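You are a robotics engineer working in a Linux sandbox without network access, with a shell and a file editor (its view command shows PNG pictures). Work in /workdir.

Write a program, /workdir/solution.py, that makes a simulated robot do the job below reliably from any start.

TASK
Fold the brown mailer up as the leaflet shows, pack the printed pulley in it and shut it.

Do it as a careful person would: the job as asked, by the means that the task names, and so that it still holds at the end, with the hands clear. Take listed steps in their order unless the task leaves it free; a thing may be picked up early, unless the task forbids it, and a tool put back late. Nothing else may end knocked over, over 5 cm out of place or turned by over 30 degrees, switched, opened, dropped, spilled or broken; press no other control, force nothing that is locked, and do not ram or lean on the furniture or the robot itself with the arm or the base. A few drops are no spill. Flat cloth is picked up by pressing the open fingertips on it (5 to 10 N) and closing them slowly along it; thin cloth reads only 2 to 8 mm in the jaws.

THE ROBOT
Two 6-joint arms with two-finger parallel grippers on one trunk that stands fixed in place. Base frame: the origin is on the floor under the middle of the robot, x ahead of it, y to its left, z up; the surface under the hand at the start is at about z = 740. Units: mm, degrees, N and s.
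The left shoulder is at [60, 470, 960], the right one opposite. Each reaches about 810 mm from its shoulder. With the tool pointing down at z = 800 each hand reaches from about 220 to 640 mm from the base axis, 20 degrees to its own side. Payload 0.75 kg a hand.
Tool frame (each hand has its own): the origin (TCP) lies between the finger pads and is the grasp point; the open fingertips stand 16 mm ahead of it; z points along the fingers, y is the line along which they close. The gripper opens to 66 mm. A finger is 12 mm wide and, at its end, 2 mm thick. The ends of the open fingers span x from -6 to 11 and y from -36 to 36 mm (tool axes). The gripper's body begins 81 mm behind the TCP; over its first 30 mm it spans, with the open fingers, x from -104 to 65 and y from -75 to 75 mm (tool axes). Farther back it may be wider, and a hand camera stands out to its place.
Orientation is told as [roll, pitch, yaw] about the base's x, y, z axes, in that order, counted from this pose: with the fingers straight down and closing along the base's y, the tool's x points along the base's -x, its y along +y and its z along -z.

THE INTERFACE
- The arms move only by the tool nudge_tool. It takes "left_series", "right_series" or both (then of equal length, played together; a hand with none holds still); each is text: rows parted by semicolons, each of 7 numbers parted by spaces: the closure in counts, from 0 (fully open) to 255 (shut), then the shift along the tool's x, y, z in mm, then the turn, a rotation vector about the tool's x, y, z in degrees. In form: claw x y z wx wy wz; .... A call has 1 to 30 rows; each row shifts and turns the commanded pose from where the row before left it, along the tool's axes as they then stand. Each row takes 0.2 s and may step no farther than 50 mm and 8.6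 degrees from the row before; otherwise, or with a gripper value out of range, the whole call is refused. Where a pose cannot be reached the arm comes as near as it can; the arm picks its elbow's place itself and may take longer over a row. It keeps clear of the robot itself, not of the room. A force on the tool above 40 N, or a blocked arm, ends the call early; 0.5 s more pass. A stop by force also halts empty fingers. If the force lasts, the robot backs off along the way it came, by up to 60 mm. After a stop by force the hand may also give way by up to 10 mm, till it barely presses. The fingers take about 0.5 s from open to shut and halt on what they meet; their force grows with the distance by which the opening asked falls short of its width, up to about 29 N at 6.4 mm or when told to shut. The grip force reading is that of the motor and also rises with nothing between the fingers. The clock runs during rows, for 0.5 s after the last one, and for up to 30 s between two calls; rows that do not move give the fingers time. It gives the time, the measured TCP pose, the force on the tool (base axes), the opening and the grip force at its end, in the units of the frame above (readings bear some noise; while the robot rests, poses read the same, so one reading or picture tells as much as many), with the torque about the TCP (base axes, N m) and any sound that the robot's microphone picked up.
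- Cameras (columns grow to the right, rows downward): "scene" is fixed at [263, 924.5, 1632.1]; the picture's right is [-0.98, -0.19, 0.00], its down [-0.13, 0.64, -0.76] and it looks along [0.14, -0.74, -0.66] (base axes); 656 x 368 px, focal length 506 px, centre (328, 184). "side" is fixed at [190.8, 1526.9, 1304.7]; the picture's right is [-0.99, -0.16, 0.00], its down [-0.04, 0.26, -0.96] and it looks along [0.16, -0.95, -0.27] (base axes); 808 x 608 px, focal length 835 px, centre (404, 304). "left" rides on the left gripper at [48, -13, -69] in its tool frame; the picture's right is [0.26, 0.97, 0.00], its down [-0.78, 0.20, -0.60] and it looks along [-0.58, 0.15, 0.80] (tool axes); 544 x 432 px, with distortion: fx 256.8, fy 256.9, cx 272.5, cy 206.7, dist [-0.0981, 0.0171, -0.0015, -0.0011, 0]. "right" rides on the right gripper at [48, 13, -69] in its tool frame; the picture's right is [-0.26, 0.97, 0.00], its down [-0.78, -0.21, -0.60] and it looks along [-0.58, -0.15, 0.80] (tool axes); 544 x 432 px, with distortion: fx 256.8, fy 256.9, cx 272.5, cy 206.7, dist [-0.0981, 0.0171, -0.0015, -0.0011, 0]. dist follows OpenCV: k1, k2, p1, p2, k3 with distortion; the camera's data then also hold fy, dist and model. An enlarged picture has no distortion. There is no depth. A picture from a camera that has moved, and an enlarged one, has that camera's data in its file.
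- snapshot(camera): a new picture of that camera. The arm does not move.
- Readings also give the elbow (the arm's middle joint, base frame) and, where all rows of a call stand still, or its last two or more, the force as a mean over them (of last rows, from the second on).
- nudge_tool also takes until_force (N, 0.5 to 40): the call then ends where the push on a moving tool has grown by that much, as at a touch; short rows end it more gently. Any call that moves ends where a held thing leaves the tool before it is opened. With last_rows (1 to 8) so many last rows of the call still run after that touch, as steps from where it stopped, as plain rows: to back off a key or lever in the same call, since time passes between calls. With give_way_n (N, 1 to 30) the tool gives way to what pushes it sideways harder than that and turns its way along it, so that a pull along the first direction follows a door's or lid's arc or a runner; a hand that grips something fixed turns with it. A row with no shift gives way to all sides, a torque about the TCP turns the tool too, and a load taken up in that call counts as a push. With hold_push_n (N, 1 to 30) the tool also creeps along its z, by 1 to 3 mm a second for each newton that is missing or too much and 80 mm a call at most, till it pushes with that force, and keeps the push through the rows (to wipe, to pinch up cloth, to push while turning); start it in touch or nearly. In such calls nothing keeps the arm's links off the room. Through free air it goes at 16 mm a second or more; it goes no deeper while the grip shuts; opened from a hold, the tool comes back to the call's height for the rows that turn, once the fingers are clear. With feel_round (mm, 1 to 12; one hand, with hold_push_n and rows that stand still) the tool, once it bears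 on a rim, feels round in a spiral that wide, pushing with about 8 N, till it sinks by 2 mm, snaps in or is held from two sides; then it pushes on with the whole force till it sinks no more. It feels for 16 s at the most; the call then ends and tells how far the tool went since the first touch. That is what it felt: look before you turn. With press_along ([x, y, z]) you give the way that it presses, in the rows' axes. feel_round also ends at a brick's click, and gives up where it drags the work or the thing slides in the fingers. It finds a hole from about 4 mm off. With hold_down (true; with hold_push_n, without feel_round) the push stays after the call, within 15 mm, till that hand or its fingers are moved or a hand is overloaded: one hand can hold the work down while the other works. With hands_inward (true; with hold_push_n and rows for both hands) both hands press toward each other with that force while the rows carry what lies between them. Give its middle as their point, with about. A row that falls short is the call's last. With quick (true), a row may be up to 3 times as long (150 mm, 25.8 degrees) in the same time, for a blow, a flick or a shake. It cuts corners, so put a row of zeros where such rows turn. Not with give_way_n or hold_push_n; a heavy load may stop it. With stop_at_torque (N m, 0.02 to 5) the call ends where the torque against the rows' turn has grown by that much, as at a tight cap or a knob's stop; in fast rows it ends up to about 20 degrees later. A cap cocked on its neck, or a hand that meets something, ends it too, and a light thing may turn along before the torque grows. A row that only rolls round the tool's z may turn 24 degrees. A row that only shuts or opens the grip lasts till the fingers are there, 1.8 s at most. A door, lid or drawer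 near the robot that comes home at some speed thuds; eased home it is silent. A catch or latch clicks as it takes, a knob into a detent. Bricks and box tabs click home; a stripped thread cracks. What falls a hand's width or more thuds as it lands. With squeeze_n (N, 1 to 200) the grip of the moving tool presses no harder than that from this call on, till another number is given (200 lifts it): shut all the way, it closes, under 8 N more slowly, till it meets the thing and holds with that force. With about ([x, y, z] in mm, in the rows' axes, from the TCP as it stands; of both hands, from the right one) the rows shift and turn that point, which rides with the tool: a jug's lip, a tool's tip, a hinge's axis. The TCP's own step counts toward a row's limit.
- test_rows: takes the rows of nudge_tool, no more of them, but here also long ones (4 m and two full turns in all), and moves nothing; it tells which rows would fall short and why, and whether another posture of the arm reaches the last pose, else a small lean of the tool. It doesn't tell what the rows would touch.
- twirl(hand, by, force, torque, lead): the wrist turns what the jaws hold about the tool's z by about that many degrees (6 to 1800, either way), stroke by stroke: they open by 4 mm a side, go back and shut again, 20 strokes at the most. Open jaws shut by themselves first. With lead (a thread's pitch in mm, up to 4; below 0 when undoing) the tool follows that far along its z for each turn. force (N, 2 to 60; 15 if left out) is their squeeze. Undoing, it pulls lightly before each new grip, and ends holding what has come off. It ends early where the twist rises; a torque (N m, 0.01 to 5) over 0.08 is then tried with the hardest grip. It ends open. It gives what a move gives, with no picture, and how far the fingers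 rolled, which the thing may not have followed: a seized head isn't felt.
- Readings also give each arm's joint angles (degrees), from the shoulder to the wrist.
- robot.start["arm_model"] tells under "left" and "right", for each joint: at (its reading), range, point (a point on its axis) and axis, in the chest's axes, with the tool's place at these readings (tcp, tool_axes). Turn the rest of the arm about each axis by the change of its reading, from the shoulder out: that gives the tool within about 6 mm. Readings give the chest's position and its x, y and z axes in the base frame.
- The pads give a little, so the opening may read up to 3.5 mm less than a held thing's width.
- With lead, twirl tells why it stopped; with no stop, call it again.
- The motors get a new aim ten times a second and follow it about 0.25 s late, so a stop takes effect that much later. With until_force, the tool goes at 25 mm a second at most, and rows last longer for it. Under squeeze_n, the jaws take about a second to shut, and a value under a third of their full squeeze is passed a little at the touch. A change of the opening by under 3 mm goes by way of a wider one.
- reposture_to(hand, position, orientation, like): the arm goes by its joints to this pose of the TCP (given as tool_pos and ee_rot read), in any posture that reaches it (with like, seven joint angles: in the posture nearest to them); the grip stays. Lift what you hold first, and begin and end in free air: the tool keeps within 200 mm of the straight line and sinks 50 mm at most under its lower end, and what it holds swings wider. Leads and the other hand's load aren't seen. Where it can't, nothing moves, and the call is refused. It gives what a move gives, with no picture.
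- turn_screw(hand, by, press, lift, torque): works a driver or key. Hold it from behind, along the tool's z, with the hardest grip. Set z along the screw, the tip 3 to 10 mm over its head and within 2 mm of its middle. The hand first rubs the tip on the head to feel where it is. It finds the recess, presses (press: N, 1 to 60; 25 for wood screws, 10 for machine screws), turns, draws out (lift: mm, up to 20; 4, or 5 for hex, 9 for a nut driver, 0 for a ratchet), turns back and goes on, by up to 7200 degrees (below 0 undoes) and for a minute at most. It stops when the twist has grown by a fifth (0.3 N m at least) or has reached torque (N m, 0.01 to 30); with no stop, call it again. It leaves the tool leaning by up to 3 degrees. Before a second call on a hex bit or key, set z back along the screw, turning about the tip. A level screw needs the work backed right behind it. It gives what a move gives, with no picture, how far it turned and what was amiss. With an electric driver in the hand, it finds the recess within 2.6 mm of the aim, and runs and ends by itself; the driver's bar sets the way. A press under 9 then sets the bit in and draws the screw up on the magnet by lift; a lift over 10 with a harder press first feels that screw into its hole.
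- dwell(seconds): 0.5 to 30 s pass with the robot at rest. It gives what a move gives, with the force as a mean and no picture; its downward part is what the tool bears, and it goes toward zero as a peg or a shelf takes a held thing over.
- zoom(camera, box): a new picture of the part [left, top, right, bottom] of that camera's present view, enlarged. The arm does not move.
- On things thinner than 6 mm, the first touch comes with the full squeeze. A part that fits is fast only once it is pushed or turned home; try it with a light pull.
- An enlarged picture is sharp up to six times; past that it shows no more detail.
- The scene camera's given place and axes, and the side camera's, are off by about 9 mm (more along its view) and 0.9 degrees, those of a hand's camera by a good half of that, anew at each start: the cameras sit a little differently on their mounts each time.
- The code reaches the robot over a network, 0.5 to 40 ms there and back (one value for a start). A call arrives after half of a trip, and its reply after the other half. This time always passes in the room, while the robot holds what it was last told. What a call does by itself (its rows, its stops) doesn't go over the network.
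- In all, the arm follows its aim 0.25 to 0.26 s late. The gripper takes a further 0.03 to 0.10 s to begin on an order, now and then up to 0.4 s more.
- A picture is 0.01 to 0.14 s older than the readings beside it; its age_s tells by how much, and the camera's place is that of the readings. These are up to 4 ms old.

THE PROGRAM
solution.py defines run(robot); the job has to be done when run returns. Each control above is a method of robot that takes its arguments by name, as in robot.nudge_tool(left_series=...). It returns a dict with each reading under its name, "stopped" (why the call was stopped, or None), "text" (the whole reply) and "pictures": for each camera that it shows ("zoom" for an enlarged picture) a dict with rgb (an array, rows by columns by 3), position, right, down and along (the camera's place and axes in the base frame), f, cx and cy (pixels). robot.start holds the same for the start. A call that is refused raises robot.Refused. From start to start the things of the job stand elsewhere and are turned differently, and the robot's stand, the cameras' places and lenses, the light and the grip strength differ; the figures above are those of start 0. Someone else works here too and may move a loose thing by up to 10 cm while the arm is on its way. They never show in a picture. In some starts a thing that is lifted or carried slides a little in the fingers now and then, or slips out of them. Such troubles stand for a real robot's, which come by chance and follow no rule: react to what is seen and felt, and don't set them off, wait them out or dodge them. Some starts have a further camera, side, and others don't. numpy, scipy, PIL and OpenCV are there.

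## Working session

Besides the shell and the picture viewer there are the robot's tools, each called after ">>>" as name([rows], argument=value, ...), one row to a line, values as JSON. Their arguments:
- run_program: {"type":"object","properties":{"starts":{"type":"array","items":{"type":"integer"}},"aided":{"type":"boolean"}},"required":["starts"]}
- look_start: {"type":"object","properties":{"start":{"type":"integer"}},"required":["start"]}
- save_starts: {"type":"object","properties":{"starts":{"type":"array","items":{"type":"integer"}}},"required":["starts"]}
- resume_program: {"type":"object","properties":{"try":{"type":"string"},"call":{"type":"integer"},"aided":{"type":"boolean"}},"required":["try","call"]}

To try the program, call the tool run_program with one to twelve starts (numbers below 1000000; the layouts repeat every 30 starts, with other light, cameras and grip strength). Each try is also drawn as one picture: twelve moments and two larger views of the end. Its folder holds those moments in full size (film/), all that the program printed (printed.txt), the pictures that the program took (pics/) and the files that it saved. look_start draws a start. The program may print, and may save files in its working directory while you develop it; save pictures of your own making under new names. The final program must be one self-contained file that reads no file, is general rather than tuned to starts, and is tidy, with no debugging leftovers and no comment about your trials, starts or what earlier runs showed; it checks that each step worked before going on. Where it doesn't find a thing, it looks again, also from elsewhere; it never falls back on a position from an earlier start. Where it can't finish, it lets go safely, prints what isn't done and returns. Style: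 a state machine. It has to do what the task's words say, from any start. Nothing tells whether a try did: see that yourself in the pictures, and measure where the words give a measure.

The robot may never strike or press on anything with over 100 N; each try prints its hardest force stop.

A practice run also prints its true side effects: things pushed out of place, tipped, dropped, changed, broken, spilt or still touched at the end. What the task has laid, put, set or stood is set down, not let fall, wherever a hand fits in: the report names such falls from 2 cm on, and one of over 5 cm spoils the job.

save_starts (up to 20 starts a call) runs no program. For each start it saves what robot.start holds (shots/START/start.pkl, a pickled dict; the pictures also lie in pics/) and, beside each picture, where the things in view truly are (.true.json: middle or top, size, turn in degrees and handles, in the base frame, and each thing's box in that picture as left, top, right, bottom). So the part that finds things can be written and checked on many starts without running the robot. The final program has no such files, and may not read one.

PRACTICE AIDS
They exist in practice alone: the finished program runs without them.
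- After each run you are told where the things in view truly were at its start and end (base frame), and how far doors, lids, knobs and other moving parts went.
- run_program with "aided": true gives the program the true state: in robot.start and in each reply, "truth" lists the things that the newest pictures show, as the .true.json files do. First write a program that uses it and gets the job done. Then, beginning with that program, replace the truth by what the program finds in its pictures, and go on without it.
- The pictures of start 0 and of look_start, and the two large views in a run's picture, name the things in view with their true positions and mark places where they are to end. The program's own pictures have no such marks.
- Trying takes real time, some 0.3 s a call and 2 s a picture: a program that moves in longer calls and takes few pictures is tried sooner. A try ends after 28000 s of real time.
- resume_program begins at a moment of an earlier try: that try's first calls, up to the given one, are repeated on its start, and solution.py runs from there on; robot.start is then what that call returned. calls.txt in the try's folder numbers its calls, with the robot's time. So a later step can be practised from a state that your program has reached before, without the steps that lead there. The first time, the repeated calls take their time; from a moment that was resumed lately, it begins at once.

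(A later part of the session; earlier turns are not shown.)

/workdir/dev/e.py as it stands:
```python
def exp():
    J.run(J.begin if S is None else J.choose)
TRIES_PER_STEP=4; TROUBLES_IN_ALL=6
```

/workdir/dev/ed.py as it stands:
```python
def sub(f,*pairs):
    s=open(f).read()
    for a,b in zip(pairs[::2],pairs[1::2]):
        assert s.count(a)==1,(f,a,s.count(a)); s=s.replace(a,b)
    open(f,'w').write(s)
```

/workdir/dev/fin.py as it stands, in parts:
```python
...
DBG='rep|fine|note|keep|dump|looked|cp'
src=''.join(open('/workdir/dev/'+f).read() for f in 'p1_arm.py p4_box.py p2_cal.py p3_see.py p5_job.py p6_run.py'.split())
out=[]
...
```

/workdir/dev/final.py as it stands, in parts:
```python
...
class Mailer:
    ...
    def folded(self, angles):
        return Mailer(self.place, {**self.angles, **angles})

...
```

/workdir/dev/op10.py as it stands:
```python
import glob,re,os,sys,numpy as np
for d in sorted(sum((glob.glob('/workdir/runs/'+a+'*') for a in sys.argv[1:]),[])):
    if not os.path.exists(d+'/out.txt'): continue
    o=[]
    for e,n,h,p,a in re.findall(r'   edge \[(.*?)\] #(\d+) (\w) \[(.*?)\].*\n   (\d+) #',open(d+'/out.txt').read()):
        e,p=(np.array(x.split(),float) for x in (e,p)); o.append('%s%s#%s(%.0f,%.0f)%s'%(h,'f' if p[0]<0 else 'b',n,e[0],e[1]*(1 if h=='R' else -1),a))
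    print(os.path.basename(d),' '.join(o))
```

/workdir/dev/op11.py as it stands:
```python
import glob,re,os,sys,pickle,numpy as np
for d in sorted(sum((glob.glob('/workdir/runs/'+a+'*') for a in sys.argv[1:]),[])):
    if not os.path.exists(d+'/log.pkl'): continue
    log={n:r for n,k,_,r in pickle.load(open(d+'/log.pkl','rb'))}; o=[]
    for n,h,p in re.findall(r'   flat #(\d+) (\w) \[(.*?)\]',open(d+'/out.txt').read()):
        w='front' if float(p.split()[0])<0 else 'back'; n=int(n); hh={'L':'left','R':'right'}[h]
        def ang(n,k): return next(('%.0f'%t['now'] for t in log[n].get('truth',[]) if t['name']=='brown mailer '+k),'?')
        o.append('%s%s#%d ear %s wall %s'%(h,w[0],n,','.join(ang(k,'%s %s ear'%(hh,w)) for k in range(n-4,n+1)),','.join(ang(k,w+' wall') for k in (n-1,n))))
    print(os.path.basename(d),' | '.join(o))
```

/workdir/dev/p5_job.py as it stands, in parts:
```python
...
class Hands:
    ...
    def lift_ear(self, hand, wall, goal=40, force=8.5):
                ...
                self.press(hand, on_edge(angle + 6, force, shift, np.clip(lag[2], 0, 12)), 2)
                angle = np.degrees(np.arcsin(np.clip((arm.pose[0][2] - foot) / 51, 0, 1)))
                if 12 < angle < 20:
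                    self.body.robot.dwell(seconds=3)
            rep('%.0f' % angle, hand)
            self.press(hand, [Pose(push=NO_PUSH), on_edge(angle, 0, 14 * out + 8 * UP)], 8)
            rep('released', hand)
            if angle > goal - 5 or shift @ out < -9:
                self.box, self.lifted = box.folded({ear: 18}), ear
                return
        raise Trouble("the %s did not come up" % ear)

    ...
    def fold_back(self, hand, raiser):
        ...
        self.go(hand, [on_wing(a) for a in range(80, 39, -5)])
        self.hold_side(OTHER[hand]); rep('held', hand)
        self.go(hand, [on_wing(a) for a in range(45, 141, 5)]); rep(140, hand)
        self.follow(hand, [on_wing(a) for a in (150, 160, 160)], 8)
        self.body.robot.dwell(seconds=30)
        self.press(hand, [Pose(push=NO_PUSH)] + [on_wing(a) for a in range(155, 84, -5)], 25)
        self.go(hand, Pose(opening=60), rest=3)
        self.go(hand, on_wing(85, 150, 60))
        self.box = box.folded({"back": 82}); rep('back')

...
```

```bash
cd /workdir/dev; python3 op10.py 086; python3 op11.py 086; for d in ../runs/086*; do echo $d; grep -h -A99 "STEP lift" $d/out.txt | grep "Trouble\|STOP\|FAIL\|LOOK\|STEP" | sed 's/ | err.*//' | tr '\n' ';' | cut -c1-750; echo; done
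```

```text
086_start1020 Lf#68(-4,2)27 Lf#81(-1,2)21 Lf#92(-9,16)0 Lb#139(-3,1)26 Lb#151(0,2)45
086_start121 Lf#59(-4,1)28 Lf#73(-5,0)22 Lf#85(-9,15)0 Lb#129(1,1)58
086_start138 Lf#59(-2,2)26 Lf#69(-1,2)22 Lf#78(-11,14)0 Lb#125(-2,1)23 Lb#140(-2,1)30 Lb#156(-1,1)20 Lb#167(-19,33)0
086_start153 Lf#56(-2,1)47 Lb#111(-2,2)50
086_start187 Rf#70(-2,2)50 Rb#122(-1,1)47
086_start4240 Lf#58(-0,0)42 Lf#91(-0,1)23 Lf#102(-6,12)0 Lb#146(-2,1)52
086_start1020 Lf#106 ear 56,56,31,30,10 wall 22,17 | Lb#171 ear 56,55,32,29,13 wall 13,8
086_start121 Lf#99 ear 55,55,31,29,10 wall 24,18 | Lb#151 ear 55,55,32,28,12 wall 14,10
086_start138 Lf#92 ear 55,55,30,29,10 wall 24,18 | Lb#184 ear 56,56,43,43,15 wall 13,8
086_start153 Lf#78 ear 55,55,31,28,10 wall 23,17 | Lb#132 ear 56,56,32,28,12 wall 13,10
086_start187 Rf#92 ear 55,55,30,29,10 wall 24,18 | Rb#144 ear 55,55,31,29,11 wall 16,11
086_start4240 Lf#116 ear 55,55,31,29,10 wall 22,17 | Lb#167 ear 55,55,31,29,11 wall 15,11
../runs/086_start1020
STEP lift a front ear;LOOK #96 1.00 (367 -22 -5) lfe=18;STEP raise the front wall;LOOK #109 1.00 (367 -21 -5) F=18 lfe=11;STEP fold the front wall;LOOK #129 0.99 (371 -20 -7) F=84 lfe=-1;STEP lift a back ear;LOOK #161 1.00 (371 -21 -7) lbe=19;STEP fold the back wall;LOOK #194 0.99 (374 -16 -6) B=86 lid=4 lbe=-2 rbe=-9;LOOK #197 0.98 (373 -17 -6) B=86 lid=4 lbe=-2;

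../runs/086_start121
STEP lift a front ear;LOOK #89 1.00 (373 -15 -4) lfe=19;STEP raise the front wall;LOOK #102 1.00 (374 -13 -4) F=18 lfe=10;STEP fold the front wall;LOOK #122 0.99 (380 -13 -7) F=84 lfe=-1;STEP lift a back ear;LOOK #141 0.99 (380 -14 -7) lbe=26;STEP fold the back wall;LOOK #174 0.97 (386 -11 -6) B=88 lid=3 lbe=-3 rbe=-13;LOOK #177 0.98 (386 -11 -6) B=88 lid=4 lbe=-3;

../runs/086_start138
STEP lift a front ear;LOOK #82 1.00 (368 -33 -6) lfe=19;STEP raise the front wall;LOOK #95 1.00 (368 -33 -6) F=18 lfe=9;STEP fold the front wall;LOOK #115 0.99 (371 -31 -8) F=83 lfe=-2;STEP lift a back ear;LOOK #171 0.98 (371 -30 -7) lbe=41;LOOK #174 0.99 (371 -30 -7) lbe=42;STEP fold the back wall;LOOK #207 0.98 (375 -27 -8) B=86 lid=3 lbe=-5 rbe=-18;LOOK #210 0.98 (375 -28 -8) B=86 lid=3 lbe=-4;

../runs/086_start153
STEP lift a front ear;LOOK #68 1.00 (377 -28 -4) lfe=21;STEP raise the front wall;LOOK #81 1.00 (377 -29 -4) F=17 lfe=11;STEP fold the front wall;LOOK #101 0.98 (381 -27 -6) F=83 lfe=-2;STEP lift a back ear;LOOK #122 0.99 (381 -27 -6) lbe=23;STEP fold the back wall;LOOK #155 0.99 (383 -24 -5) B=86 lid=3 lbe=-3 rbe=-12;LOOK #158 0.99 (383 -24 -5) B=86 lid=4 lbe=-2;

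../runs/086_start187
STEP lift a front ear;LOOK #82 0.99 (354 -175 -0) rfe=21;STEP raise the front wall;LOOK #95 1.00 (354 -175 -1) F=18 rfe=11;STEP fold the front wall;LOOK #115 0.98 (358 -175 2) F=83 rfe=-1;STEP lift a back ear;LOOK #134 0.97 (357 -173 1) rbe=20;STEP fold the back wall;LOOK #167 0.91 (357 -171 2) B=88 lid=3 lbe=-13 rbe=-2;LOOK #170 0.91 (358 -171 2) B=88 lid=3 rbe=-1;

../runs/086_start4240
STEP lift a front ear;LOOK #68 1.00 (356 -27 -1) lfe=9;STEP raise the front wall;Trouble: the left front ear is not in the grip;LOOK #83 1.00 (355 -31 -1) F=1 lfe=7;STEP lift a front ear;LOOK #106 1.00 (355 -31 -1) lfe=19;STEP raise the front wall;LOOK #119 1.00 (357 -30 -1) F=17 lfe=11;STEP fold the front wall;LOOK #139 0.98 (362 -28 -3) F=83 lfe=-2;STEP lift a back ear;LOOK #157 0.99 (363 -28 -3) lbe=23;STEP fold the back wall;LOOK #190 0.98 (363 -26 -3) B=84 lid=4 lbe=-3 rbe=-11;LOOK #193 0.98 (364 -27 -3) B=84 lid=4 lbe=-2;
```

```bash
cd /workdir/dev; python3 - <<'E'
from ed import sub
sub('p5_job.py','''self.box = box.folded({"back": 82}); rep''','''self.box = box.folded({"back": 82, raiser + " back ear": 0}); rep''',
'''                self.box, self.lifted = box.folded({ear: 18}), ear
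                return
''','''                self.box, self.lifted = box.folded({ear: 25}), ear
                return
            if angle < 18:
                force += 1
''')
E
mkdir -p old/v63; cp p*.py old/v63/; python3 fin.py old/v63/final.py; sh x.sh e.py; cat /workdir/q.sh
```

```text
unused top set()
unused attrs set()
unused methods set()
1682 lines
# usage: q.sh RUNPREFIX
cd /workdir
for d in runs/$1_*; do echo "${d#runs/}: stops $(grep -c ^STOP $d/out.txt) pinches $(grep -c ' half #' $d/out.txt) edges $(grep -c ' released #' $d/out.txt) looks $(grep -c ^LOOK $d/out.txt) |" $(grep ^STEP $d/out.txt | cut -c6- | sort | uniq -c | awk '$1>1') "|" $(grep -E '^(FAIL|Not done|Trouble|.*Error)' $d/out.txt | cut -c1-100) $(grep -c '^The mailer' $d/out.txt); done
```

>>> run_program(starts=[210,3002,30004,60005,90008,120009,240011,480014,600017,900019], aided=true)

```text
start 210: the program ran to its end; ended at 961 s after 476 calls; force stops 0; side effects: none; picture: runs/087_start210/film.png
truly, at the start (base frame, mm): brown mailer middle [392.0, -29.0, 741.0], turned -110.0 degrees; printed pulley middle [548.0, 286.0, 756.0], turned 83.0 degrees; brown mailer inside top [396.0, -30.0, 743.0], turned -110.0 degrees; brown mailer right outer wall middle [352.0, -137.0, 741.0], turned to -0.0 degrees (shut 90.0, open 0.0); brown mailer right wall top middle [342.0, -165.0, 741.0], turned to 0.0 degrees (shut 90.0, open 0.0); brown mailer right front ear middle [280.0, -103.0, 741.0], turned to -0.0 degrees (shut 90.0, open 0.0); brown mailer right inner wall middle [331.0, -192.0, 741.0], turned to 0.0 degrees (shut 90.0, open 0.0); brown mailer right back ear middle [428.0, -158.0, 741.0], turned to 0.0 degrees (shut 90.0, open 0.0); brown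 mailer front wall middle [317.0, -1.0, 741.0], turned to 0.0 degrees (shut 90.0, open 0.0); brown mailer left front ear middle [355.0, 100.0, 741.0], turned to -0.0 degrees (shut 90.0, open 0.0); brown mailer left inner wall middle [452.0, 134.0, 741.0], turned to 0.0 degrees (shut 90.0, open 0.0); brown mailer back wall middle [468.0, -57.0, 741.0], turned to -0.0 degrees (shut 90.0, open 0.0); brown mailer left wall top middle [442.0, 107.0, 741.0], turned to 0.0 degrees (shut 90.0, open 0.0); brown mailer left outer wall middle [432.0, 79.0, 741.0], turned to -0.0 degrees (shut 90.0, open 0.0); brown mailer right lid wing middle [509.0, -175.0, 741.0], turned to 0.0 degrees (shut 90.0, open 0.0); brown mailer lid middle [541.0, -84.0, 741.0], turned to -0.0 degrees (shut 90.0, open 0.0)
truly, at the end (base frame, mm): brown mailer middle [370.0, -11.0, 741.0], turned -97.0 degrees; printed pulley middle [379.0, -12.0, 755.0], turned 9.0 degrees; brown mailer inside top [374.0, -12.0, 743.0], turned -97.0 degrees; brown mailer left wall top middle [380.0, 73.0, 795.0], turned to 87.9 degrees (shut 90.0, open 0.0); brown mailer right wall top middle [360.0, -96.0, 794.0], turned to 92.9 degrees (shut 90.0, open 0.0); brown mailer left front ear middle [349.0, 77.0, 767.0], turned to 89.5 degrees (shut 90.0, open 0.0); brown mailer left lid wing middle [379.0, 64.0, 773.0], turned to 91.7 degrees (shut 90.0, open 0.0); brown mailer left outer wall middle [380.0, 76.0, 768.0], turned to 89.5 degrees (shut 90.0, open 0.0); brown mailer left inner wall middle [380.0, 69.0, 769.0], turned to 91.3 degrees (shut 90.0, open 0.0); brown mailer right front ear middle [329.0, -92.0, 767.0], turned to 89.5 degrees (shut 90.0, open 0.0); brown mailer right outer wall middle [360.0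, -99.0, 768.0], turned to 89.5 degrees (shut 90.0, open 0.0); brown mailer right lid wing middle [361.0, -87.0, 773.0], turned to 91.5 degrees (shut 90.0, open 0.0); brown mailer right inner wall middle [361.0, -92.0, 768.0], turned to 86.3 degrees (shut 90.0, open 0.0); brown mailer left back ear middle [410.0, 70.0, 766.0], turned to 89.5 degrees (shut 90.0, open 0.0); brown mailer right back ear middle [390.0, -100.0, 766.0], turned to 89.5 degrees (shut 90.0, open 0.0); brown mailer lid middle [370.0, -12.0, 792.0], turned to 91.0 degrees (shut 90.0, open 0.0)
truly, parts that move: brown mailer right outer wall turns from 90 (shut) to 0 (open) degrees: -0 at the start, -0.1 to 90.5 on the way, 89.5 at the end; brown mailer right wall top turns from 90 (shut) to 0 (open) degrees: 0 at the start, -1.1 to 98.5 on the way, 92.9 at the end; brown mailer right front ear turns from 90 (shut) to 0 (open) degrees: -0 at the start, -14.2 to 150.6 on the way, 89.5 at the end; brown mailer right inner wall turns from 90 (shut) to 0 (open) degrees: 0 at the start, 0 to 109.5 on the way, 86.3 at the end; brown mailer right back ear turns from 90 (shut) to 0 (open) degrees: 0 at the start, -28.5 to 141.5 on the way, 89.5 at the end; brown mailer front wall turns from 90 (shut) to 0 (open) degrees: 0 at the start, 0 to 141.5 on the way, 88.9 at the end; brown mailer left front ear turns from 90 (shut) to 0 (open) degrees: -0 at the start, -16.8 to 147 on the way, 89.5 at the end; brown mailer left inner wall turns from 90 (shut) to 0 (open) degrees: 0 at the start, 0 to 110.4 on the way, 91.3 at the end

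start 3002: the program ran to its end; ended at 987 s after 480 calls; force stops 0; side effects: none; picture: runs/087_start3002/film.png
truly, at the start (base frame, mm): brown mailer middle [368.0, 38.0, 741.0], turned -101.0 degrees; printed pulley middle [513.0, 294.0, 756.0], turned -5.0 degrees; brown mailer inside top [371.0, 37.0, 743.0], turned -101.0 degrees; brown mailer right front ear middle [269.0, -53.0, 741.0], turned to -0.0 degrees (shut 90.0, open 0.0); brown mailer right outer wall middle [346.0, -75.0, 741.0], turned to -0.0 degrees (shut 90.0, open 0.0); brown mailer right wall top middle [340.0, -104.0, 741.0], turned to 0.0 degrees (shut 90.0, open 0.0); brown mailer right inner wall middle [335.0, -133.0, 741.0], turned to 0.0 degrees (shut 90.0, open 0.0); brown mailer front wall middle [289.0, 53.0, 741.0], turned to 0.0 degrees (shut 90.0, open 0.0); brown mailer right back ear middle [425.0, -83.0, 741.0], turned to 0.0 degrees (shut 90.0, open 0.0); brown mailer back wall middle [447.0, 23.0, 741.0], turned to -0.0 degrees (shut 90.0, open 0.0); brown mailer left inner wall middle [401.0, 209.0, 741.0], turned to 0.0 degrees (shut 90.0, open 0.0); brown mailer left wall top middle [395.0, 180.0, 741.0], turned to 0.0 degrees (shut 90.0, open 0.0); brown mailer left front ear middle [310.0, 160.0, 741.0], turned to -0.0 degrees (shut 90.0, open 0.0); brown mailer left outer wall middle [389.0, 151.0, 741.0], turned to -0.0 degrees (shut 90.0, open 0.0); brown mailer right lid wing middle [507.0, -87.0, 741.0], turned to 0.0 degrees (shut 90.0, open 0.0); brown mailer left back ear middle [466.0, 130.0, 741.0], turned to 0.0 degrees (shut 90.0, open 0.0)
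truly, at the end (base frame, mm): brown mailer middle [369.0, -27.0, 741.0], turned -95.0 degrees; printed pulley middle [375.0, -29.0, 755.0], turned -93.0 degrees; brown mailer inside top [373.0, -27.0, 743.0], turned -95.0 degrees; brown mailer right wall top middle [361.0, -112.0, 795.0], turned to 89.5 degrees (shut 90.0, open 0.0); brown mailer left wall top middle [377.0, 58.0, 795.0], turned to 86.8 degrees (shut 90.0, open 0.0); brown mailer left front ear middle [346.0, 61.0, 767.0], turned to 89.5 degrees (shut 90.0, open 0.0); brown mailer right front ear middle [330.0, -109.0, 767.0], turned to 89.5 degrees (shut 90.0, open 0.0); brown mailer right lid wing middle [362.0, -103.0, 773.0], turned to 90.4 degrees (shut 90.0, open 0.0); brown mailer right outer wall middle [361.0, -115.0, 768.0], turned to 89.5 degrees (shut 90.0, open 0.0); brown mailer left lid wing middle [376.0, 49.0, 773.0], turned to 93.8 degrees (shut 90.0, open 0.0); brown mailer left outer wall middle [377.0, 61.0, 768.0], turned to 89.5 degrees (shut 90.0, open 0.0); brown mailer left inner wall middle [377.0, 54.0, 769.0], turned to 92.4 degrees (shut 90.0, open 0.0); brown mailer right inner wall middle [362.0, -108.0, 769.0], turned to 89.7 degrees (shut 90.0, open 0.0); brown mailer right back ear middle [391.0, -114.0, 766.0], turned to 89.5 degrees (shut 90.0, open 0.0); brown mailer left back ear middle [407.0, 55.0, 766.0], turned to 89.5 degrees (shut 90.0, open 0.0); brown mailer lid middle [369.0, -27.0, 792.0], turned to 91.0 degrees (shut 90.0, open 0.0)
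truly, parts that move: brown mailer right front ear turns from 90 (shut) to 0 (open) degrees: -0 at the start, -6.5 to 150.6 on the way, 89.5 at the end; brown mailer right outer wall turns from 90 (shut) to 0 (open) degrees: -0 at the start, -0.1 to 90.5 on the way, 89.5 at the end; brown mailer right wall top turns from 90 (shut) to 0 (open) degrees: 0 at the start, -0.9 to 98.6 on the way, 89.5 at the end; brown mailer right inner wall turns from 90 (shut) to 0 (open) degrees: 0 at the start, 0 to 109.9 on the way, 89.7 at the end; brown mailer front wall turns from 90 (shut) to 0 (open) degrees: 0 at the start, 0 to 137.8 on the way, 88.9 at the end; brown mailer right back ear turns from 90 (shut) to 0 (open) degrees: 0 at the start, -27.8 to 141 on the way, 89.5 at the end; brown mailer back wall turns from 90 (shut) to 0 (open) degrees: -0 at the start, -0 to 91.5 on the way, 91.4 at the end; brown mailer left inner wall turns from 90 (shut) to 0 (open) degrees: 0 at the start, 0 to 110.2 on the way, 92.4 at the end

start 30004: the program ran to its end; ended at 983 s after 480 calls; force stops 0; side effects: none; picture: runs/087_start30004/film.png
truly, at the start (base frame, mm): brown mailer middle [387.0, 31.0, 741.0], turned -68.0 degrees; printed pulley middle [435.0, 298.0, 756.0], turned 10.0 degrees; brown mailer inside top [391.0, 32.0, 743.0], turned -68.0 degrees; order tray middle [435.0, 298.0, 745.0], turned 10.0 degrees; brown mailer front wall middle [313.0, 1.0, 741.0], turned to 0.0 degrees (shut 90.0, open 0.0); brown mailer right front ear middle [354.0, -100.0, 741.0], turned to -0.0 degrees (shut 90.0, open 0.0); brown mailer left inner wall middle [323.0, 192.0, 741.0], turned to 0.0 degrees (shut 90.0, open 0.0); brown mailer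 left wall top middle [334.0, 165.0, 741.0], turned to 0.0 degrees (shut 90.0, open 0.0); brown mailer left back ear middle [421.0, 161.0, 741.0], turned to 0.0 degrees (shut 90.0, open 0.0); brown mailer right outer wall middle [430.0, -76.0, 741.0], turned to -0.0 degrees (shut 90.0, open 0.0); brown mailer left lid wing middle [501.0, 180.0, 741.0], turned to 0.0 degrees (shut 90.0, open 0.0); brown mailer left front ear middle [274.0, 102.0, 741.0], turned to -0.0 degrees (shut 90.0, open 0.0); brown mailer left outer wall middle [345.0, 137.0, 741.0], turned to -0.0 degrees (shut 90.0, open 0.0); brown mailer right wall top middle [441.0, -104.0, 741.0], turned to 0.0 degrees (shut 90.0, open 0.0); brown mailer right inner wall middle [452.0, -131.0, 741.0], turned to 0.0 degrees (shut 90.0, open 0.0); brown mailer back wall middle [462.0, 61.0, 741.0], turned to -0.0 degrees (shut 90.0, open 0.0)
truly, at the end (base frame, mm): brown mailer middle [369.0, -4.0, 741.0], turned -96.0 degrees; printed pulley middle [375.0, -4.0, 755.0], turned -79.0 degrees; brown mailer inside top [373.0, -5.0, 743.0], turned -96.0 degrees; brown mailer left wall top middle [378.0, 80.0, 795.0], turned to 88.8 degrees (shut 90.0, open 0.0); brown mailer right wall top middle [360.0, -89.0, 794.0], turned to 93.0 degrees (shut 90.0, open 0.0); brown mailer left front ear middle [347.0, 83.0, 767.0], turned to 89.5 degrees (shut 90.0, open 0.0); brown mailer left lid wing middle [377.0, 71.0, 773.0], turned to 93.0 degrees (shut 90.0, open 0.0); brown mailer left outer wall middle [378.0, 84.0, 768.0], turned to 89.5 degrees (shut 90.0, open 0.0); brown mailer left inner wall middle [377.0, 76.0, 769.0], turned to 90.4 degrees (shut 90.0, open 0.0); brown mailer right front ear middle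 [329.0, -86.0, 767.0], turned to 89.5 degrees (shut 90.0, open 0.0); brown mailer right outer wall middle [359.0, -92.0, 768.0], turned to 89.5 degrees (shut 90.0, open 0.0); brown mailer right lid wing middle [360.0, -80.0, 773.0], turned to 92.1 degrees (shut 90.0, open 0.0); brown mailer right inner wall middle [360.0, -85.0, 768.0], turned to 86.2 degrees (shut 90.0, open 0.0); brown mailer left back ear middle [407.0, 77.0, 766.0], turned to 89.5 degrees (shut 90.0, open 0.0); brown mailer lid middle [369.0, -4.0, 792.0], turned to 91.0 degrees (shut 90.0, open 0.0); brown mailer right back ear middle [389.0, -92.0, 766.0], turned to 89.5 degrees (shut 90.0, open 0.0)
truly, parts that move: brown mailer front wall turns from 90 (shut) to 0 (open) degrees: 0 at the start, 0 to 140.3 on the way, 88.9 at the end; brown mailer right front ear turns from 90 (shut) to 0 (open) degrees: -0 at the start, -11.7 to 148.6 on the way, 89.5 at the end; brown mailer left inner wall turns from 90 (shut) to 0 (open) degrees: 0 at the start, 0 to 111 on the way, 90.4 at the end; brown mailer left wall top turns from 90 (shut) to 0 (open) degrees: 0 at the start, -1.2 to 98.1 on the way, 88.8 at the end; brown mailer left back ear turns from 90 (shut) to 0 (open) degrees: 0 at the start, -28.6 to 144.1 on the way, 89.5 at the end; brown mailer right outer wall turns from 90 (shut) to 0 (open) degrees: -0 at the start, -0.1 to 90.5 on the way, 89.5 at the end; brown mailer left lid wing turns from 90 (shut) to 0 (open) degrees: 0 at the start, -0.1 to 156 on the way, 93 at the end; brown mailer left front ear turns from 90 (shut) to 0 (open) degrees: -0 at the start, -14.1 to 148.4 on the way, 89.5 at the end

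start 60005: the program ran to its end; ended at 983 s after 476 calls; force stops 0; side effects: none; picture: runs/087_start60005/film.png
truly, at the start (base frame, mm): brown mailer middle [295.0, 33.0, 741.0], turned -87.0 degrees; printed pulley middle [517.0, 298.0, 756.0], turned -118.0 degrees; brown mailer inside top [299.0, 33.0, 743.0], turned -87.0 degrees; brown mailer right back ear middle [381.0, -70.0, 741.0], turned to 0.0 degrees (shut 90.0, open 0.0); brown mailer right outer wall middle [302.0, -82.0, 741.0], turned to -0.0 degrees (shut 90.0, open 0.0); brown mailer back wall middle [376.0, 38.0, 741.0], turned to -0.0 degrees (shut 90.0, open 0.0); brown mailer right wall top middle [304.0, -111.0, 741.0], turned to 0.0 degrees (shut 90.0, open 0.0); brown mailer right lid wing middle [461.0, -53.0, 741.0], turned to 0.0 degrees (shut 90.0, open 0.0); brown mailer right inner wall middle [306.0, -141.0, 741.0], turned to 0.0 degrees (shut 90.0, open 0.0); brown mailer lid middle [454.0, 43.0, 741.0], turned to -0.0 degrees (shut 90.0, open 0.0); brown mailer right front ear middle [223.0, -80.0, 741.0], turned to -0.0 degrees (shut 90.0, open 0.0); brown mailer front wall middle [215.0, 28.0, 741.0], turned to 0.0 degrees (shut 90.0, open 0.0); order tray middle [517.0, 298.0, 745.0], turned -118.0 degrees; brown mailer left inner wall middle [285.0, 207.0, 741.0], turned to 0.0 degrees (shut 90.0, open 0.0); brown mailer left back ear middle [368.0, 146.0, 741.0], turned to 0.0 degrees (shut 90.0, open 0.0); brown mailer left wall top middle [287.0, 178.0, 741.0], turned to 0.0 degrees (shut 90.0, open 0.0)
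truly, at the end (base frame, mm): brown mailer middle [375.0, -24.0, 741.0], turned -97.0 degrees; printed pulley middle [382.0, -23.0, 755.0], turned 154.0 degrees; brown mailer inside top [379.0, -25.0, 743.0], turned -97.0 degrees; brown mailer left wall top middle [386.0, 60.0, 795.0], turned to 88.3 degrees (shut 90.0, open 0.0); brown mailer right wall top middle [364.0, -109.0, 794.0], turned to 91.0 degrees (shut 90.0, open 0.0); brown mailer left front ear middle [355.0, 64.0, 767.0], turned to 89.5 degrees (shut 90.0, open 0.0); brown mailer left lid wing middle [385.0, 51.0, 773.0], turned to 92.4 degrees (shut 90.0, open 0.0); brown mailer left outer wall middle [386.0, 64.0, 768.0], turned to 89.5 degrees (shut 90.0, open 0.0); brown mailer right front ear middle [333.0, -105.0, 767.0], turned to 89.5 degrees (shut 90.0, open 0.0); brown mailer left inner wall middle [385.0, 57.0, 769.0], turned to 90.9 degrees (shut 90.0, open 0.0); brown mailer right outer wall middle [363.0, -112.0, 768.0], turned to 89.5 degrees (shut 90.0, open 0.0); brown mailer right lid wing middle [365.0, -100.0, 773.0], turned to 92.1 degrees (shut 90.0, open 0.0); brown mailer right inner wall middle [364.0, -105.0, 768.0], turned to 88.2 degrees (shut 90.0, open 0.0); brown mailer left back ear middle [415.0, 56.0, 766.0], turned to 89.5 degrees (shut 90.0, open 0.0); brown mailer right back ear middle [393.0, -112.0, 766.0], turned to 89.5 degrees (shut 90.0, open 0.0); brown mailer lid middle [375.0, -24.0, 792.0], turned to 91.0 degrees (shut 90.0, open 0.0)
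truly, parts that move: brown mailer right back ear turns from 90 (shut) to 0 (open) degrees: 0 at the start, -37.4 to 141.9 on the way, 89.5 at the end; brown mailer right outer wall turns from 90 (shut) to 0 (open) degrees: -0 at the start, -0.1 to 90.5 on the way, 89.5 at the end; brown mailer back wall turns from 90 (shut) to 0 (open) degrees: -0 at the start, -0 to 91.5 on the way, 91.4 at the end; brown mailer right wall top turns from 90 (shut) to 0 (open) degrees: 0 at the start, -1.1 to 98.3 on the way, 91 at the end; brown mailer right lid wing turns from 90 (shut) to 0 (open) degrees: 0 at the start, -10.4 to 154.6 on the way, 92.1 at the end; brown mailer right inner wall turns from 90 (shut) to 0 (open) degrees: 0 at the start, 0 to 109.1 on the way, 88.2 at the end; brown mailer lid turns from 90 (shut) to 0 (open) degrees: -0 at the start, -3.3 to 91.1 on the way, 91 at the end; brown mailer right front ear turns from 90 (shut) to 0 (open) degrees: -0 at the start, -14.3 to 146.5 on the way, 89.5 at the end

start 90008: the program ran to its end; ended at 992 s after 477 calls; force stops 0; side effects: none; picture: runs/087_start90008/film.png
truly, at the start (base frame, mm): brown mailer middle [370.0, -92.0, 741.0], turned -140.0 degrees; printed pulley middle [593.0, 118.0, 756.0], turned -162.0 degrees; brown mailer inside top [373.0, -95.0, 743.0], turned -140.0 degrees; brown mailer left front ear middle [403.0, 38.0, 741.0], turned to -0.0 degrees (shut 90.0, open 0.0); brown mailer right outer wall middle [281.0, -165.0, 741.0], turned to -0.0 degrees (shut 90.0, open 0.0); brown mailer right wall top middle [258.0, -184.0, 741.0], turned to 0.0 degrees (shut 90.0, open 0.0); brown mailer right back ear middle [337.0, -222.0, 741.0], turned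 to 0.0 degrees (shut 90.0, open 0.0); brown mailer right front ear middle [236.0, -100.0, 741.0], turned to -0.0 degrees (shut 90.0, open 0.0); brown mailer right inner wall middle [236.0, -203.0, 741.0], turned to 0.0 degrees (shut 90.0, open 0.0); brown mailer back wall middle [421.0, -154.0, 741.0], turned to -0.0 degrees (shut 90.0, open 0.0); brown mailer front wall middle [319.0, -30.0, 741.0], turned to 0.0 degrees (shut 90.0, open 0.0); brown mailer right lid wing middle [398.0, -277.0, 741.0], turned to 0.0 degrees (shut 90.0, open 0.0); brown mailer left outer wall middle [459.0, -19.0, 741.0], turned to -0.0 degrees (shut 90.0, open 0.0); brown mailer lid middle [472.0, -215.0, 741.0], turned to -0.0 degrees (shut 90.0, open 0.0); brown mailer left wall top middle [482.0, 0.0, 741.0], turned to 0.0 degrees (shut 90.0, open 0.0); brown mailer left inner wall middle [504.0, 19.0, 741.0], turned to 0.0 degrees (shut 90.0, open 0.0)
truly, at the end (base frame, mm): brown mailer middle [372.0, -27.0, 741.0], turned -95.0 degrees; printed pulley middle [378.0, -31.0, 755.0], turned -106.0 degrees; brown mailer inside top [376.0, -27.0, 743.0], turned -95.0 degrees; brown mailer left wall top middle [379.0, 58.0, 795.0], turned to 89.7 degrees (shut 90.0, open 0.0); brown mailer right wall top middle [365.0, -112.0, 794.0], turned to 92.8 degrees (shut 90.0, open 0.0); brown mailer left front ear middle [349.0, 61.0, 767.0], turned to 89.5 degrees (shut 90.0, open 0.0); brown mailer left lid wing middle [379.0, 48.0, 773.0], turned to 93.9 degrees (shut 90.0, open 0.0); brown mailer left outer wall middle [380.0, 61.0, 768.0], turned to 89.5 degrees (shut 90.0, open 0.0); brown mailer left inner wall middle [379.0, 54.0, 769.0], turned to 89.6 degrees (shut 90.0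, open 0.0); brown mailer right front ear middle [334.0, -109.0, 767.0], turned to 89.5 degrees (shut 90.0, open 0.0); brown mailer right outer wall middle [364.0, -115.0, 768.0], turned to 89.5 degrees (shut 90.0, open 0.0); brown mailer right lid wing middle [365.0, -103.0, 773.0], turned to 91.4 degrees (shut 90.0, open 0.0); brown mailer left back ear middle [409.0, 55.0, 766.0], turned to 89.5 degrees (shut 90.0, open 0.0); brown mailer right inner wall middle [365.0, -108.0, 768.0], turned to 86.4 degrees (shut 90.0, open 0.0); brown mailer right back ear middle [394.0, -114.0, 766.0], turned to 89.5 degrees (shut 90.0, open 0.0); brown mailer lid middle [372.0, -27.0, 792.0], turned to 91.0 degrees (shut 90.0, open 0.0)
truly, parts that move: brown mailer left front ear turns from 90 (shut) to 0 (open) degrees: -0 at the start, -22.1 to 146.5 on the way, 89.5 at the end; brown mailer right outer wall turns from 90 (shut) to 0 (open) degrees: -0 at the start, -0.4 to 90.5 on the way, 89.5 at the end; brown mailer right wall top turns from 90 (shut) to 0 (open) degrees: 0 at the start, -1.1 to 99.1 on the way, 92.8 at the end; brown mailer right back ear turns from 90 (shut) to 0 (open) degrees: 0 at the start, -27.8 to 142.4 on the way, 89.5 at the end; brown mailer right front ear turns from 90 (shut) to 0 (open) degrees: -0 at the start, -20.8 to 147.1 on the way, 89.5 at the end; brown mailer right inner wall turns from 90 (shut) to 0 (open) degrees: 0 at the start, 0 to 111 on the way, 86.4 at the end; brown mailer back wall turns from 90 (shut) to 0 (open) degrees: -0 at the start, -0 to 91.5 on the way, 91.4 at the end; brown mailer front wall turns from 90 (shut) to 0 (open) degrees: 0 at the start, 0 to 143.6 on the way, 88.9 at the end

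start 120009: the program ran to its end; ended at 988 s after 479 calls; force stops 0; side effects: none; picture: runs/087_start120009/film.png
truly, at the start (base frame, mm): brown mailer middle [330.0, -1.0, 741.0], turned -90.0 degrees; printed pulley middle [509.0, 341.0, 756.0], turned -36.0 degrees; brown mailer inside top [334.0, -1.0, 743.0], turned -90.0 degrees; brown mailer left inner wall middle [331.0, 173.0, 741.0], turned to 0.0 degrees (shut 90.0, open 0.0); brown mailer left wall top middle [331.0, 144.0, 741.0], turned to 0.0 degrees (shut 90.0, open 0.0); brown mailer left outer wall middle [331.0, 114.0, 741.0], turned to -0.0 degrees (shut 90.0, open 0.0); brown mailer left back ear middle [410.0, 107.0, 741.0], turned to 0.0 degrees (shut 90.0, open 0.0); brown mailer front wall middle [250.0, 0.0, 741.0], turned to 0.0 degrees (shut 90.0, open 0.0); brown mailer right front ear middle [251.0, -109.0, 741.0], turned to -0.0 degrees (shut 90.0, open 0.0); brown mailer left front ear middle [252.0, 108.0, 741.0], turned to -0.0 degrees (shut 90.0, open 0.0); brown mailer right outer wall middle [330.0, -116.0, 741.0], turned to -0.0 degrees (shut 90.0, open 0.0); brown mailer right wall top middle [330.0, -146.0, 741.0], turned to 0.0 degrees (shut 90.0, open 0.0); order tray middle [509.0, 341.0, 745.0], turned -36.0 degrees; brown mailer right inner wall middle [329.0, -175.0, 741.0], turned to 0.0 degrees (shut 90.0, open 0.0); brown mailer left lid wing middle [491.0, 95.0, 741.0], turned to 0.0 degrees (shut 90.0, open 0.0); brown mailer back wall middle [411.0, -1.0, 741.0], turned to -0.0 degrees (shut 90.0, open 0.0)
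truly, at the end (base frame, mm): brown mailer middle [352.0, -15.0, 741.0], turned -87.0 degrees; printed pulley middle [360.0, -17.0, 755.0], turned -120.0 degrees; brown mailer inside top [356.0, -15.0, 743.0], turned -87.0 degrees; brown mailer left wall top middle [348.0, 70.0, 795.0], turned to 86.1 degrees (shut 90.0, open 0.0); brown mailer right wall top middle [355.0, -100.0, 795.0], turned to 89.2 degrees (shut 90.0, open 0.0); brown mailer left lid wing middle [348.0, 61.0, 773.0], turned to 93.0 degrees (shut 90.0, open 0.0); brown mailer left outer wall middle [348.0, 74.0, 768.0], turned to 89.5 degrees (shut 90.0, open 0.0); brown mailer left inner wall middle [348.0, 66.0, 769.0], turned to 93.1 degrees (shut 90.0, open 0.0); brown mailer left front ear middle [317.0, 69.0, 767.0], turned to 89.5 degrees (shut 90.0, open 0.0); brown mailer right front ear middle [324.0, -101.0, 767.0], turned to 89.5 degrees (shut 90.0, open 0.0); brown mailer right lid wing middle [355.0, -91.0, 773.0], turned to 91.5 degrees (shut 90.0, open 0.0); brown mailer left back ear middle [378.0, 71.0, 766.0], turned to 89.5 degrees (shut 90.0, open 0.0); brown mailer right outer wall middle [356.0, -103.0, 768.0], turned to 89.5 degrees (shut 90.0, open 0.0); brown mailer right inner wall middle [355.0, -96.0, 769.0], turned to 90.0 degrees (shut 90.0, open 0.0); brown mailer right back ear middle [385.0, -99.0, 766.0], turned to 89.5 degrees (shut 90.0, open 0.0); brown mailer lid middle [352.0, -15.0, 792.0], turned to 91.0 degrees (shut 90.0, open 0.0)
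truly, parts that move: brown mailer left inner wall turns from 90 (shut) to 0 (open) degrees: 0 at the start, 0 to 109.8 on the way, 93.1 at the end; brown mailer left wall top turns from 90 (shut) to 0 (open) degrees: 0 at the start, -1.1 to 98 on the way, 86.1 at the end; brown mailer left outer wall turns from 90 (shut) to 0 (open) degrees: -0 at the start, -0.8 to 90.5 on the way, 89.5 at the end; brown mailer left back ear turns from 90 (shut) to 0 (open) degrees: 0 at the start, -29.1 to 143.8 on the way, 89.5 at the end; brown mailer front wall turns from 90 (shut) to 0 (open) degrees: 0 at the start, 0 to 140.4 on the way, 88.9 at the end; brown mailer right front ear turns from 90 (shut) to 0 (open) degrees: -0 at the start, -12 to 145 on the way, 89.5 at the end; brown mailer left front ear turns from 90 (shut) to 0 (open) degrees: -0 at the start, -14.4 to 151.7 on the way, 89.5 at the end; brown mailer right outer wall turns from 90 (shut) to 0 (open) degrees: -0 at the start, -0.3 to 90.5 on the way, 89.5 at the end

start 240011: the program ran to its end; ended at 958 s after 459 calls; force stops 0; side effects: none; picture: runs/087_start240011/film.png
truly, at the start (base frame, mm): brown mailer middle [282.0, 23.0, 741.0], turned -114.0 degrees; printed pulley middle [491.0, 320.0, 756.0], turned -172.0 degrees; brown mailer inside top [286.0, 21.0, 743.0], turned -114.0 degrees; brown mailer right outer wall middle [236.0, -82.0, 741.0], turned to -0.0 degrees (shut 90.0, open 0.0); brown mailer back wall middle [356.0, -10.0, 741.0], turned to -0.0 degrees (shut 90.0, open 0.0); brown mailer right back ear middle [311.0, -108.0, 741.0], turned to 0.0 degrees (shut 90.0, open 0.0); brown mailer right wall top middle [224.0, -110.0, 741.0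], turned to 0.0 degrees (shut 90.0, open 0.0); brown mailer front wall middle [209.0, 55.0, 741.0], turned to 0.0 degrees (shut 90.0, open 0.0); brown mailer right front ear middle [166.0, -44.0, 741.0], turned to -0.0 degrees (shut 90.0, open 0.0); brown mailer right inner wall middle [212.0, -137.0, 741.0], turned to 0.0 degrees (shut 90.0, open 0.0); brown mailer lid middle [428.0, -42.0, 741.0], turned to -0.0 degrees (shut 90.0, open 0.0); brown mailer right lid wing middle [390.0, -130.0, 741.0], turned to 0.0 degrees (shut 90.0, open 0.0); brown mailer left outer wall middle [329.0, 128.0, 741.0], turned to -0.0 degrees (shut 90.0, open 0.0); brown mailer left back ear middle [399.0, 90.0, 741.0], turned to 0.0 degrees (shut 90.0, open 0.0); brown mailer left front ear middle [254.0, 154.0, 741.0], turned to -0.0 degrees (shut 90.0, open 0.0); brown mailer left wall top middle [341.0, 155.0, 741.0], turned to 0.0 degrees (shut 90.0, open 0.0)
truly, at the end (base frame, mm): brown mailer middle [387.0, -8.0, 741.0], turned -94.0 degrees; printed pulley middle [395.0, -9.0, 755.0], turned 99.0 degrees; brown mailer inside top [391.0, -9.0, 743.0], turned -94.0 degrees; brown mailer left wall top middle [394.0, 77.0, 795.0], turned to 85.7 degrees (shut 90.0, open 0.0); brown mailer right wall top middle [381.0, -93.0, 794.0], turned to 92.8 degrees (shut 90.0, open 0.0); brown mailer left front ear middle [363.0, 79.0, 767.0], turned to 89.5 degrees (shut 90.0, open 0.0); brown mailer left lid wing middle [393.0, 67.0, 773.0], turned to 93.3 degrees (shut 90.0, open 0.0); brown mailer left outer wall middle [394.0, 80.0, 768.0], turned to 89.5 degrees (shut 90.0, open 0.0); brown mailer right front ear middle [350.0, -91.0, 767.0], turned to 89.5 degrees (shut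 90.0, open 0.0); brown mailer left inner wall middle [393.0, 73.0, 769.0], turned to 93.5 degrees (shut 90.0, open 0.0); brown mailer right outer wall middle [381.0, -97.0, 768.0], turned to 89.5 degrees (shut 90.0, open 0.0); brown mailer right lid wing middle [382.0, -85.0, 773.0], turned to 91.7 degrees (shut 90.0, open 0.0); brown mailer right inner wall middle [381.0, -90.0, 768.0], turned to 86.5 degrees (shut 90.0, open 0.0); brown mailer left back ear middle [423.0, 74.0, 766.0], turned to 89.5 degrees (shut 90.0, open 0.0); brown mailer lid middle [388.0, -8.0, 792.0], turned to 91.0 degrees (shut 90.0, open 0.0); brown mailer right back ear middle [411.0, -96.0, 766.0], turned to 89.5 degrees (shut 90.0, open 0.0)
truly, parts that move: brown mailer right outer wall turns from 90 (shut) to 0 (open) degrees: -0 at the start, -0.1 to 90.5 on the way, 89.5 at the end; brown mailer back wall turns from 90 (shut) to 0 (open) degrees: -0 at the start, -0 to 91.5 on the way, 91.4 at the end; brown mailer right back ear turns from 90 (shut) to 0 (open) degrees: 0 at the start, -27.8 to 143.3 on the way, 89.5 at the end; brown mailer right wall top turns from 90 (shut) to 0 (open) degrees: 0 at the start, -1.1 to 98.6 on the way, 92.8 at the end; brown mailer front wall turns from 90 (shut) to 0 (open) degrees: 0 at the start, 0 to 138.5 on the way, 88.9 at the end; brown mailer right front ear turns from 90 (shut) to 0 (open) degrees: -0 at the start, -7.8 to 147.4 on the way, 89.5 at the end; brown mailer right inner wall turns from 90 (shut) to 0 (open) degrees: 0 at the start, 0 to 110.2 on the way, 86.5 at the end; brown mailer lid turns from 90 (shut) to 0 (open) degrees: -0 at the start, -1 to 91.1 on the way, 91 at the end

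start 480014: the program ran to its end; ended at 988 s after 481 calls; force stops 0; side effects: none; picture: runs/087_start480014/film.png
truly, at the start (base frame, mm): brown mailer middle [257.0, -7.0, 741.0], turned -92.0 degrees; printed pulley middle [449.0, 318.0, 756.0], turned 101.0 degrees; brown mailer inside top [261.0, -7.0, 743.0], turned -92.0 degrees; brown mailer back wall middle [338.0, -10.0, 741.0], turned to -0.0 degrees (shut 90.0, open 0.0); brown mailer right back ear middle [333.0, -118.0, 741.0], turned to 0.0 degrees (shut 90.0, open 0.0); brown mailer lid middle [417.0, -12.0, 741.0], turned to -0.0 degrees (shut 90.0, open 0.0); brown mailer right lid wing middle [415.0, -108.0, 741.0], turned to 0.0 degrees (shut 90.0, open 0.0); brown mailer right outer wall middle [254.0, -122.0, 741.0], turned to -0.0 degrees (shut 90.0, open 0.0); brown mailer right wall top middle [253.0, -152.0, 741.0], turned to 0.0 degrees (shut 90.0, open 0.0); brown mailer tuck flap middle [492.0, -14.0, 741.0], turned to -0.0 degrees (shut 90.0, open 0.0); brown mailer left back ear middle [340.0, 99.0, 741.0], turned to 0.0 degrees (shut 90.0, open 0.0); brown mailer left lid wing middle [421.0, 84.0, 741.0], turned to 0.0 degrees (shut 90.0, open 0.0); brown mailer right inner wall middle [252.0, -181.0, 741.0], turned to 0.0 degrees (shut 90.0, open 0.0); brown mailer front wall middle [177.0, -5.0, 741.0], turned to 0.0 degrees (shut 90.0, open 0.0); brown mailer left outer wall middle [261.0, 108.0, 741.0], turned to -0.0 degrees (shut 90.0, open 0.0); brown mailer left inner wall middle [263.0, 167.0, 741.0], turned to 0.0 degrees (shut 90.0, open 0.0)
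truly, at the end (base frame, mm): brown mailer middle [381.0, -16.0, 741.0], turned -95.0 degrees; printed pulley middle [387.0, -21.0, 755.0], turned 11.0 degrees; brown mailer inside top [385.0, -17.0, 743.0], turned -95.0 degrees; brown mailer right wall top middle [373.0, -101.0, 794.0], turned to 92.8 degrees (shut 90.0, open 0.0); brown mailer left wall top middle [388.0, 68.0, 795.0], turned to 87.0 degrees (shut 90.0, open 0.0); brown mailer right front ear middle [342.0, -99.0, 767.0], turned to 89.5 degrees (shut 90.0, open 0.0); brown mailer left front ear middle [357.0, 71.0, 767.0], turned to 89.5 degrees (shut 90.0, open 0.0); brown mailer right lid wing middle [374.0, -93.0, 773.0], turned to 91.4 degrees (shut 90.0, open 0.0); brown mailer right outer wall middle [373.0, -105.0, 768.0], turned to 89.5 degrees (shut 90.0, open 0.0); brown mailer left lid wing middle [387.0, 59.0, 773.0], turned to 93.5 degrees (shut 90.0, open 0.0); brown mailer left outer wall middle [388.0, 72.0, 768.0], turned to 89.5 degrees (shut 90.0, open 0.0); brown mailer right inner wall middle [373.0, -98.0, 768.0], turned to 86.4 degrees (shut 90.0, open 0.0); brown mailer left inner wall middle [388.0, 65.0, 769.0], turned to 92.2 degrees (shut 90.0, open 0.0); brown mailer right back ear middle [403.0, -104.0, 766.0], turned to 89.5 degrees (shut 90.0, open 0.0); brown mailer left back ear middle [418.0, 66.0, 766.0], turned to 89.5 degrees (shut 90.0, open 0.0); brown mailer lid middle [381.0, -16.0, 792.0], turned to 91.0 degrees (shut 90.0, open 0.0)
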